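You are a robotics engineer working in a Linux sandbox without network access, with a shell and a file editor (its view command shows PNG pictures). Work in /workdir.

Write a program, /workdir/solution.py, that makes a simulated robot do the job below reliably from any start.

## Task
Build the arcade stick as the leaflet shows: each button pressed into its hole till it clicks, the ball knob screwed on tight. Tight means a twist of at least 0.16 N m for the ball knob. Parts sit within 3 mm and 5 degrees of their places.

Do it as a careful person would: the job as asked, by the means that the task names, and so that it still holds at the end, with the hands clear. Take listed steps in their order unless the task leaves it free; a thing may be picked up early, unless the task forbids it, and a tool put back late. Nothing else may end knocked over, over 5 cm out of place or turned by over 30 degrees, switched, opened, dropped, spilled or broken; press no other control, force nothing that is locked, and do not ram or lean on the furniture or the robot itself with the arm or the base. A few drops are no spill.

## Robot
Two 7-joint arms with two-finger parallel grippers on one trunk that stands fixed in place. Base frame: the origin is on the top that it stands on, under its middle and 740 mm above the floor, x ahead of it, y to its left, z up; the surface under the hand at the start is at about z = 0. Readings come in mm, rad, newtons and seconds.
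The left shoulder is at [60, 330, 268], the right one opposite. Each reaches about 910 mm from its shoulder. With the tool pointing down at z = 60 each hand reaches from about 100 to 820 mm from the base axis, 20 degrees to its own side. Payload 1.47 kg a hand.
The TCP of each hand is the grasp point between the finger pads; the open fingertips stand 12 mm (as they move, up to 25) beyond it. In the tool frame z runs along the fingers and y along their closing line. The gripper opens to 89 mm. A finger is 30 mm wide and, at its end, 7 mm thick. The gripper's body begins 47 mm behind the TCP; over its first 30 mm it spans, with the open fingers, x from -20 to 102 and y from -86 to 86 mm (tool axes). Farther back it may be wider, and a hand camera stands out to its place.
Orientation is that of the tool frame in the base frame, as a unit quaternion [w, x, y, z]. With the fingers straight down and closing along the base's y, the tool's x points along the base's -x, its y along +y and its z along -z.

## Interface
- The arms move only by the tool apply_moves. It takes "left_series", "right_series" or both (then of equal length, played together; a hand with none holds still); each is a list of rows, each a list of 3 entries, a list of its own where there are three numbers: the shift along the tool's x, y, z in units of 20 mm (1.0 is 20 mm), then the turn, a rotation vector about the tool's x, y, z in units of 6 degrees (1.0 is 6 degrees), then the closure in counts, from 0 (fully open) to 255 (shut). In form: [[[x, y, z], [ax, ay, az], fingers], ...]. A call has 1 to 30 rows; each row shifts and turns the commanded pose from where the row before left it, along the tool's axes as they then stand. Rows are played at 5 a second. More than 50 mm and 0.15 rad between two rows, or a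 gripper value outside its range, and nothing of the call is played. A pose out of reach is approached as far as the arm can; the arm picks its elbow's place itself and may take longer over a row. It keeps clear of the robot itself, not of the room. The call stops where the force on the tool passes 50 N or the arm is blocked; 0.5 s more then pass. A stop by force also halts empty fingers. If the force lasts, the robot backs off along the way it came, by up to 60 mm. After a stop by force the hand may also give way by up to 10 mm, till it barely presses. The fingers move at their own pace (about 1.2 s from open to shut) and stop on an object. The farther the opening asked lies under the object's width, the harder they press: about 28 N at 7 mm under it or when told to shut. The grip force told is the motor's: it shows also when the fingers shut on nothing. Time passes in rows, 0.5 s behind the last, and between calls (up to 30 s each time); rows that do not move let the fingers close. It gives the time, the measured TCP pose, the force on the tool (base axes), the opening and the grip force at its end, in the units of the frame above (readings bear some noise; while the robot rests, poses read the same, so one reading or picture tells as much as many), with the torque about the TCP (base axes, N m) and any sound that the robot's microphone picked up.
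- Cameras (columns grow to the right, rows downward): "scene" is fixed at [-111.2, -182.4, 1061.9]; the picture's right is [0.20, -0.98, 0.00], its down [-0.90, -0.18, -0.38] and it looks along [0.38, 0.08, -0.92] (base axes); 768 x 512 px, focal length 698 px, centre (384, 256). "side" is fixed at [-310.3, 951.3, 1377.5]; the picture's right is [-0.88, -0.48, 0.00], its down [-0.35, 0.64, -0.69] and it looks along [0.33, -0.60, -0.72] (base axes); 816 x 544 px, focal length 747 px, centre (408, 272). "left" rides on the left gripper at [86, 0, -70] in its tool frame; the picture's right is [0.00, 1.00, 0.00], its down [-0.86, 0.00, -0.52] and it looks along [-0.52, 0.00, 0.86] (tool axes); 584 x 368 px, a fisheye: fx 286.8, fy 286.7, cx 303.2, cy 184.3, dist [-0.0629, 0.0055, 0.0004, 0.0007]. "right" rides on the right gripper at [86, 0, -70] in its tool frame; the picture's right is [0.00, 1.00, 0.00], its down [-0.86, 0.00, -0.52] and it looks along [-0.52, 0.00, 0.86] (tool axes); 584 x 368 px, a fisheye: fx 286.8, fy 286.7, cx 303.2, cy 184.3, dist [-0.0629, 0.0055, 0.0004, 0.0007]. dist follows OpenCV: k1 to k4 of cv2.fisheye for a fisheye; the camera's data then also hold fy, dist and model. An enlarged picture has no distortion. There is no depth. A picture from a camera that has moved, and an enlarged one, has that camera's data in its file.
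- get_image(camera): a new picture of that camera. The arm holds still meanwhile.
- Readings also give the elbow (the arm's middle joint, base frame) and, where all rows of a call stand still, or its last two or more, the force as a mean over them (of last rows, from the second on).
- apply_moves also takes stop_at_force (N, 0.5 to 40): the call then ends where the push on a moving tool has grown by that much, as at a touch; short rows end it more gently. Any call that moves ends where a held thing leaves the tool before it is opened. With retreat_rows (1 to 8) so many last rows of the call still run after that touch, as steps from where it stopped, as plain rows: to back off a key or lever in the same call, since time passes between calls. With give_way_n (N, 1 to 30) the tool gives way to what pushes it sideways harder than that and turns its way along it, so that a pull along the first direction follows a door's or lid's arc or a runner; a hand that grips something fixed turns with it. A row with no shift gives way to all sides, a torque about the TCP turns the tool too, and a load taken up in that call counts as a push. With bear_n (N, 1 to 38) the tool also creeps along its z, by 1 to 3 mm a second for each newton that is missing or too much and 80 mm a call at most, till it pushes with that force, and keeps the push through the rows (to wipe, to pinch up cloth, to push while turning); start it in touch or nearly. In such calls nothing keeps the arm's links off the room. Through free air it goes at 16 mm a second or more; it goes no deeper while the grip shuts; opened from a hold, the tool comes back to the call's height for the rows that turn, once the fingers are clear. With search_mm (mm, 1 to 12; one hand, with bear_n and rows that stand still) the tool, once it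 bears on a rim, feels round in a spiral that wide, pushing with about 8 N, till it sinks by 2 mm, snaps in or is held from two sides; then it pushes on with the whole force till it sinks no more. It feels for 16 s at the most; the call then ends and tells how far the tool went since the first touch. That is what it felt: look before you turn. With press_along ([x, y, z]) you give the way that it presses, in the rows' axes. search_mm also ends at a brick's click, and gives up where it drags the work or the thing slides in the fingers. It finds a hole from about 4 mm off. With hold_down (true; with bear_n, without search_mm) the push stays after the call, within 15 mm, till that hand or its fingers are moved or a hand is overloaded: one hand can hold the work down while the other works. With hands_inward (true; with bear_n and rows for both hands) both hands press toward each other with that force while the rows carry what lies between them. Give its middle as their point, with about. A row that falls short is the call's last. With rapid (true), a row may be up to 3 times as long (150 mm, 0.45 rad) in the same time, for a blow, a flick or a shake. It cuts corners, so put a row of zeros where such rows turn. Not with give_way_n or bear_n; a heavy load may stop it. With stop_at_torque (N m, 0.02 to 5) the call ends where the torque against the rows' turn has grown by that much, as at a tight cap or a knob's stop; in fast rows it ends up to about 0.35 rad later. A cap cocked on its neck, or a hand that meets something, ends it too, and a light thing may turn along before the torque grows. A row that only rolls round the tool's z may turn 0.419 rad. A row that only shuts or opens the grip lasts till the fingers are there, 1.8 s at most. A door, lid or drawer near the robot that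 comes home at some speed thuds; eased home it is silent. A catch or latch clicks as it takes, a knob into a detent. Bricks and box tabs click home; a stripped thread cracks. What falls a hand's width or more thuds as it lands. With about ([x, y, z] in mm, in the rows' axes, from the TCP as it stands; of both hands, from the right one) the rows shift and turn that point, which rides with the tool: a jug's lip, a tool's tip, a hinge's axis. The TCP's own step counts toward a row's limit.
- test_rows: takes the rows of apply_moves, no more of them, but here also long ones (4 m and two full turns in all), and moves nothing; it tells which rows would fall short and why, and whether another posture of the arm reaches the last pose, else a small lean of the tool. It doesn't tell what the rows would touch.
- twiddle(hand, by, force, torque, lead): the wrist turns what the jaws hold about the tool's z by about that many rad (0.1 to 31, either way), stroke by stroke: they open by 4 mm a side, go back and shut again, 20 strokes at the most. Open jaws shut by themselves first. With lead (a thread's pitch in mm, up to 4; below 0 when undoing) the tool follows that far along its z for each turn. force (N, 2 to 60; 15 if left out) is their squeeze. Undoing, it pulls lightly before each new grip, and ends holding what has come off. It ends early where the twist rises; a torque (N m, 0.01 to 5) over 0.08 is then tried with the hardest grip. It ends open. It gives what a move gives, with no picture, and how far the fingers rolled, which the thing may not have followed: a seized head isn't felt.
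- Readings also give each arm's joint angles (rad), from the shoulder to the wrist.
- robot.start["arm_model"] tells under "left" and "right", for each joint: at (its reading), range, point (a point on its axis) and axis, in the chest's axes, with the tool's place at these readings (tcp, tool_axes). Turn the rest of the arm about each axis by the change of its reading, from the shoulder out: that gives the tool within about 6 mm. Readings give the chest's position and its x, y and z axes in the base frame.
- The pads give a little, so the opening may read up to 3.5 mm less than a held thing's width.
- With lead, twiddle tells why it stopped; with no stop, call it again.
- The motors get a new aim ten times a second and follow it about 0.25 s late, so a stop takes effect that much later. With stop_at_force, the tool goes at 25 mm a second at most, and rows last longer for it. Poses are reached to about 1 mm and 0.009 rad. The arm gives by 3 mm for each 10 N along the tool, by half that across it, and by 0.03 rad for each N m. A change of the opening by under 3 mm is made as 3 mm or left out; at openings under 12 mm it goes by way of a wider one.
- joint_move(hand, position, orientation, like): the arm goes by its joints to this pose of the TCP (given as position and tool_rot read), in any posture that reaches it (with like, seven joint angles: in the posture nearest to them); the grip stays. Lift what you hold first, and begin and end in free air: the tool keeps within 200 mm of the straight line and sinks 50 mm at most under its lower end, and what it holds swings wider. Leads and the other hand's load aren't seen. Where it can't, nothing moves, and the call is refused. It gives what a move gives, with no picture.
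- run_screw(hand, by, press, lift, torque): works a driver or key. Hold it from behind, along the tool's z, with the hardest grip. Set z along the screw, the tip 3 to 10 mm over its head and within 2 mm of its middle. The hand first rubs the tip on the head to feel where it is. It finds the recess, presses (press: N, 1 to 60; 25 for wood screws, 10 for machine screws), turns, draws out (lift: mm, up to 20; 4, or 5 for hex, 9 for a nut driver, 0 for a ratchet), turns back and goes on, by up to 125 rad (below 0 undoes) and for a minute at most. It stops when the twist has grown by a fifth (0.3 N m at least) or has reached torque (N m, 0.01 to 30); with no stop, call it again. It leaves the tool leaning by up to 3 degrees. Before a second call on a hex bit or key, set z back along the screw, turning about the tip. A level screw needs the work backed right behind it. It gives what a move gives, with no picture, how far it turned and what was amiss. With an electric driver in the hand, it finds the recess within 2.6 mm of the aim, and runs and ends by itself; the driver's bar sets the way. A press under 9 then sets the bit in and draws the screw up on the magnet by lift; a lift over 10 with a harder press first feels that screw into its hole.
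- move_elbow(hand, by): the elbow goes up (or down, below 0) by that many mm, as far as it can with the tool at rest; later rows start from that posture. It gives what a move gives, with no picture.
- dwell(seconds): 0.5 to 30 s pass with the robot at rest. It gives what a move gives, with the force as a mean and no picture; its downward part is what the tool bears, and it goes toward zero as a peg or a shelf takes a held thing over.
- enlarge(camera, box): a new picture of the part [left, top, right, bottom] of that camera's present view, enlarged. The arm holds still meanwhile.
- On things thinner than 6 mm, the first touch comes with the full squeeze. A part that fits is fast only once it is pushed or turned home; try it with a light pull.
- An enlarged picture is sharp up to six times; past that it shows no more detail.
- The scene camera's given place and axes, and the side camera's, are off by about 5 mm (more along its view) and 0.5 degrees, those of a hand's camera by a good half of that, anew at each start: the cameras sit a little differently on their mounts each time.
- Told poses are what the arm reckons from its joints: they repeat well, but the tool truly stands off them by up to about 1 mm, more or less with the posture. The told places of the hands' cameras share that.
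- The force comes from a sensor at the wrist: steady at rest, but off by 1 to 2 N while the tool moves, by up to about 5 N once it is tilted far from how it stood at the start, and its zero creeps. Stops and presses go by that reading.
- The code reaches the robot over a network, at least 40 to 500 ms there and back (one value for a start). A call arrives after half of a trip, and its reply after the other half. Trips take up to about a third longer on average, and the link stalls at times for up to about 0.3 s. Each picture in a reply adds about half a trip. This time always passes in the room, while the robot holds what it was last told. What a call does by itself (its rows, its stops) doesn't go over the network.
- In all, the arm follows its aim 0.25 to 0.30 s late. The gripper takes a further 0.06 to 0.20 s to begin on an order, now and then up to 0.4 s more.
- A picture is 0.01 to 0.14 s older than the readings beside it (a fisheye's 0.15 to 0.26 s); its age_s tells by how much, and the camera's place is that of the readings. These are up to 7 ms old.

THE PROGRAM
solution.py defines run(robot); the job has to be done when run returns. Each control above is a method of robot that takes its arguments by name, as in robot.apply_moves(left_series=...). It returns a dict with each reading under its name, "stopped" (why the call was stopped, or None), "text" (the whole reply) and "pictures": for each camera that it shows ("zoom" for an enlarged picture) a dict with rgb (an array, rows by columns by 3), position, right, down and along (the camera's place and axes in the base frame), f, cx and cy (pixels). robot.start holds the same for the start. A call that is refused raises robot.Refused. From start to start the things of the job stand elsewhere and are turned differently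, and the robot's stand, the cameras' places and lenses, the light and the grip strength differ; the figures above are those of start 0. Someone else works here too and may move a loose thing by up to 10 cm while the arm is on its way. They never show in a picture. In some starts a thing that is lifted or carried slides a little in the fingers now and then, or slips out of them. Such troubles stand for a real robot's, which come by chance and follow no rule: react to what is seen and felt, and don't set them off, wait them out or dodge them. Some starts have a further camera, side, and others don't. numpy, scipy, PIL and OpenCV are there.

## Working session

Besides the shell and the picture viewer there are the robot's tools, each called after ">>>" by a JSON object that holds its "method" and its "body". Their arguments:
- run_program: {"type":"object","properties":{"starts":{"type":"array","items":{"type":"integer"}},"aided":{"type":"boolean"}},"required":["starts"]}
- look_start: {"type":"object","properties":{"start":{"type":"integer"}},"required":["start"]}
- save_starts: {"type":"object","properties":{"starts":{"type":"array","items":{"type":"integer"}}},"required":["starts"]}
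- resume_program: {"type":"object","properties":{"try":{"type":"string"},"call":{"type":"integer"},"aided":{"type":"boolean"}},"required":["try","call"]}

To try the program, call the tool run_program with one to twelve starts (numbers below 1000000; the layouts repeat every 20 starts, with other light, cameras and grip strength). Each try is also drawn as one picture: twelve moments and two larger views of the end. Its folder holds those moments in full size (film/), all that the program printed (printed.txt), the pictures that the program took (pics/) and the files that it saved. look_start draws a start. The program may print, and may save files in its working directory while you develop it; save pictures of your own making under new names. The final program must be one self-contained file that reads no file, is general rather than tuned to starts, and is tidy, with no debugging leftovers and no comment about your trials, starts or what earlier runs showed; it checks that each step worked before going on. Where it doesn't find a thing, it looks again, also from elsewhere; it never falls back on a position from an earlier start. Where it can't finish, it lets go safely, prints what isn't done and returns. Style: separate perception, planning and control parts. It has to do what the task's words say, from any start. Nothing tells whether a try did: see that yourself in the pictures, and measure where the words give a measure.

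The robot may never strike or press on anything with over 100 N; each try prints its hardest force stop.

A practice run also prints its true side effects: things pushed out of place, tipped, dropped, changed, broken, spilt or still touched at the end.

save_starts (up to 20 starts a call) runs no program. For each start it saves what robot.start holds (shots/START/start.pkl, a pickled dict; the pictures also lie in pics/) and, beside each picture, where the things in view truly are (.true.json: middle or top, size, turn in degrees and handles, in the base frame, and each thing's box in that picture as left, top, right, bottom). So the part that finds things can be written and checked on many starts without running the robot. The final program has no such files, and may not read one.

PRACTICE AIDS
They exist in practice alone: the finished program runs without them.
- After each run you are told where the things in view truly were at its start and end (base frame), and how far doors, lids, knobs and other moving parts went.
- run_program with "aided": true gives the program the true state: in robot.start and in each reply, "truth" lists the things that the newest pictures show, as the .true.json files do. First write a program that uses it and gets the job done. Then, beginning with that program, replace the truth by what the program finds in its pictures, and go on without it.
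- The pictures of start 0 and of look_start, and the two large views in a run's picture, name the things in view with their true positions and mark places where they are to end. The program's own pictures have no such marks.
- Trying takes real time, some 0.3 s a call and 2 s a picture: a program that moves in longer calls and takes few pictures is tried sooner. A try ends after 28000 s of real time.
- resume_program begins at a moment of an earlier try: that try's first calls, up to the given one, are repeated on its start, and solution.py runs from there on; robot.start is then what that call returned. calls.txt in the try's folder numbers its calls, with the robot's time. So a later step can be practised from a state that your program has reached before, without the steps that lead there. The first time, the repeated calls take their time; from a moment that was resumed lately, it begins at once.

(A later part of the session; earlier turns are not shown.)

View /workdir/tmp/m1.png

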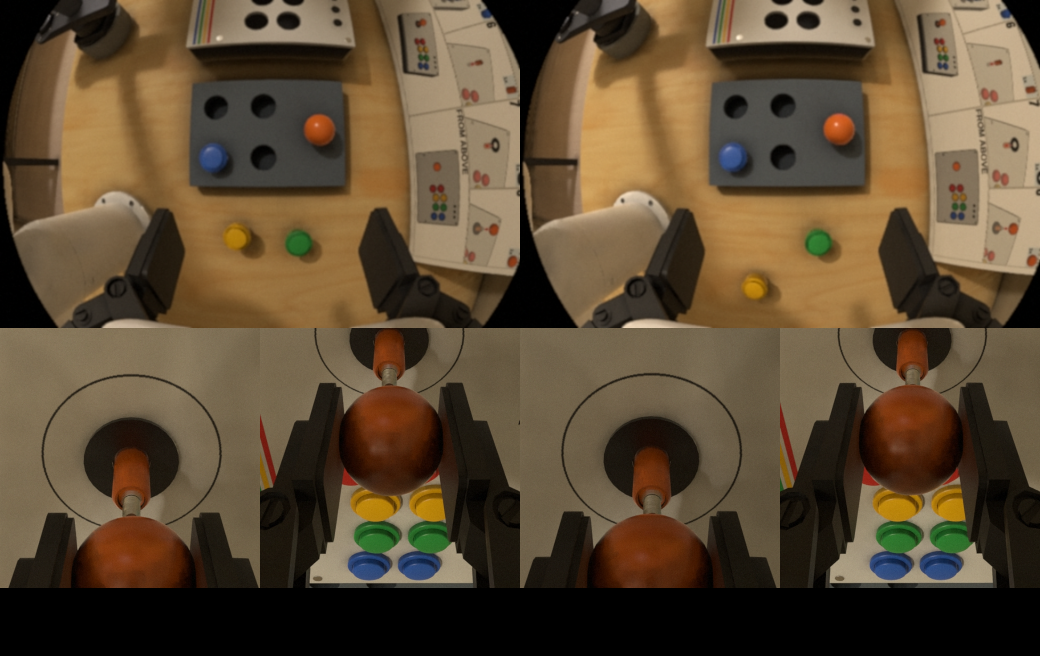

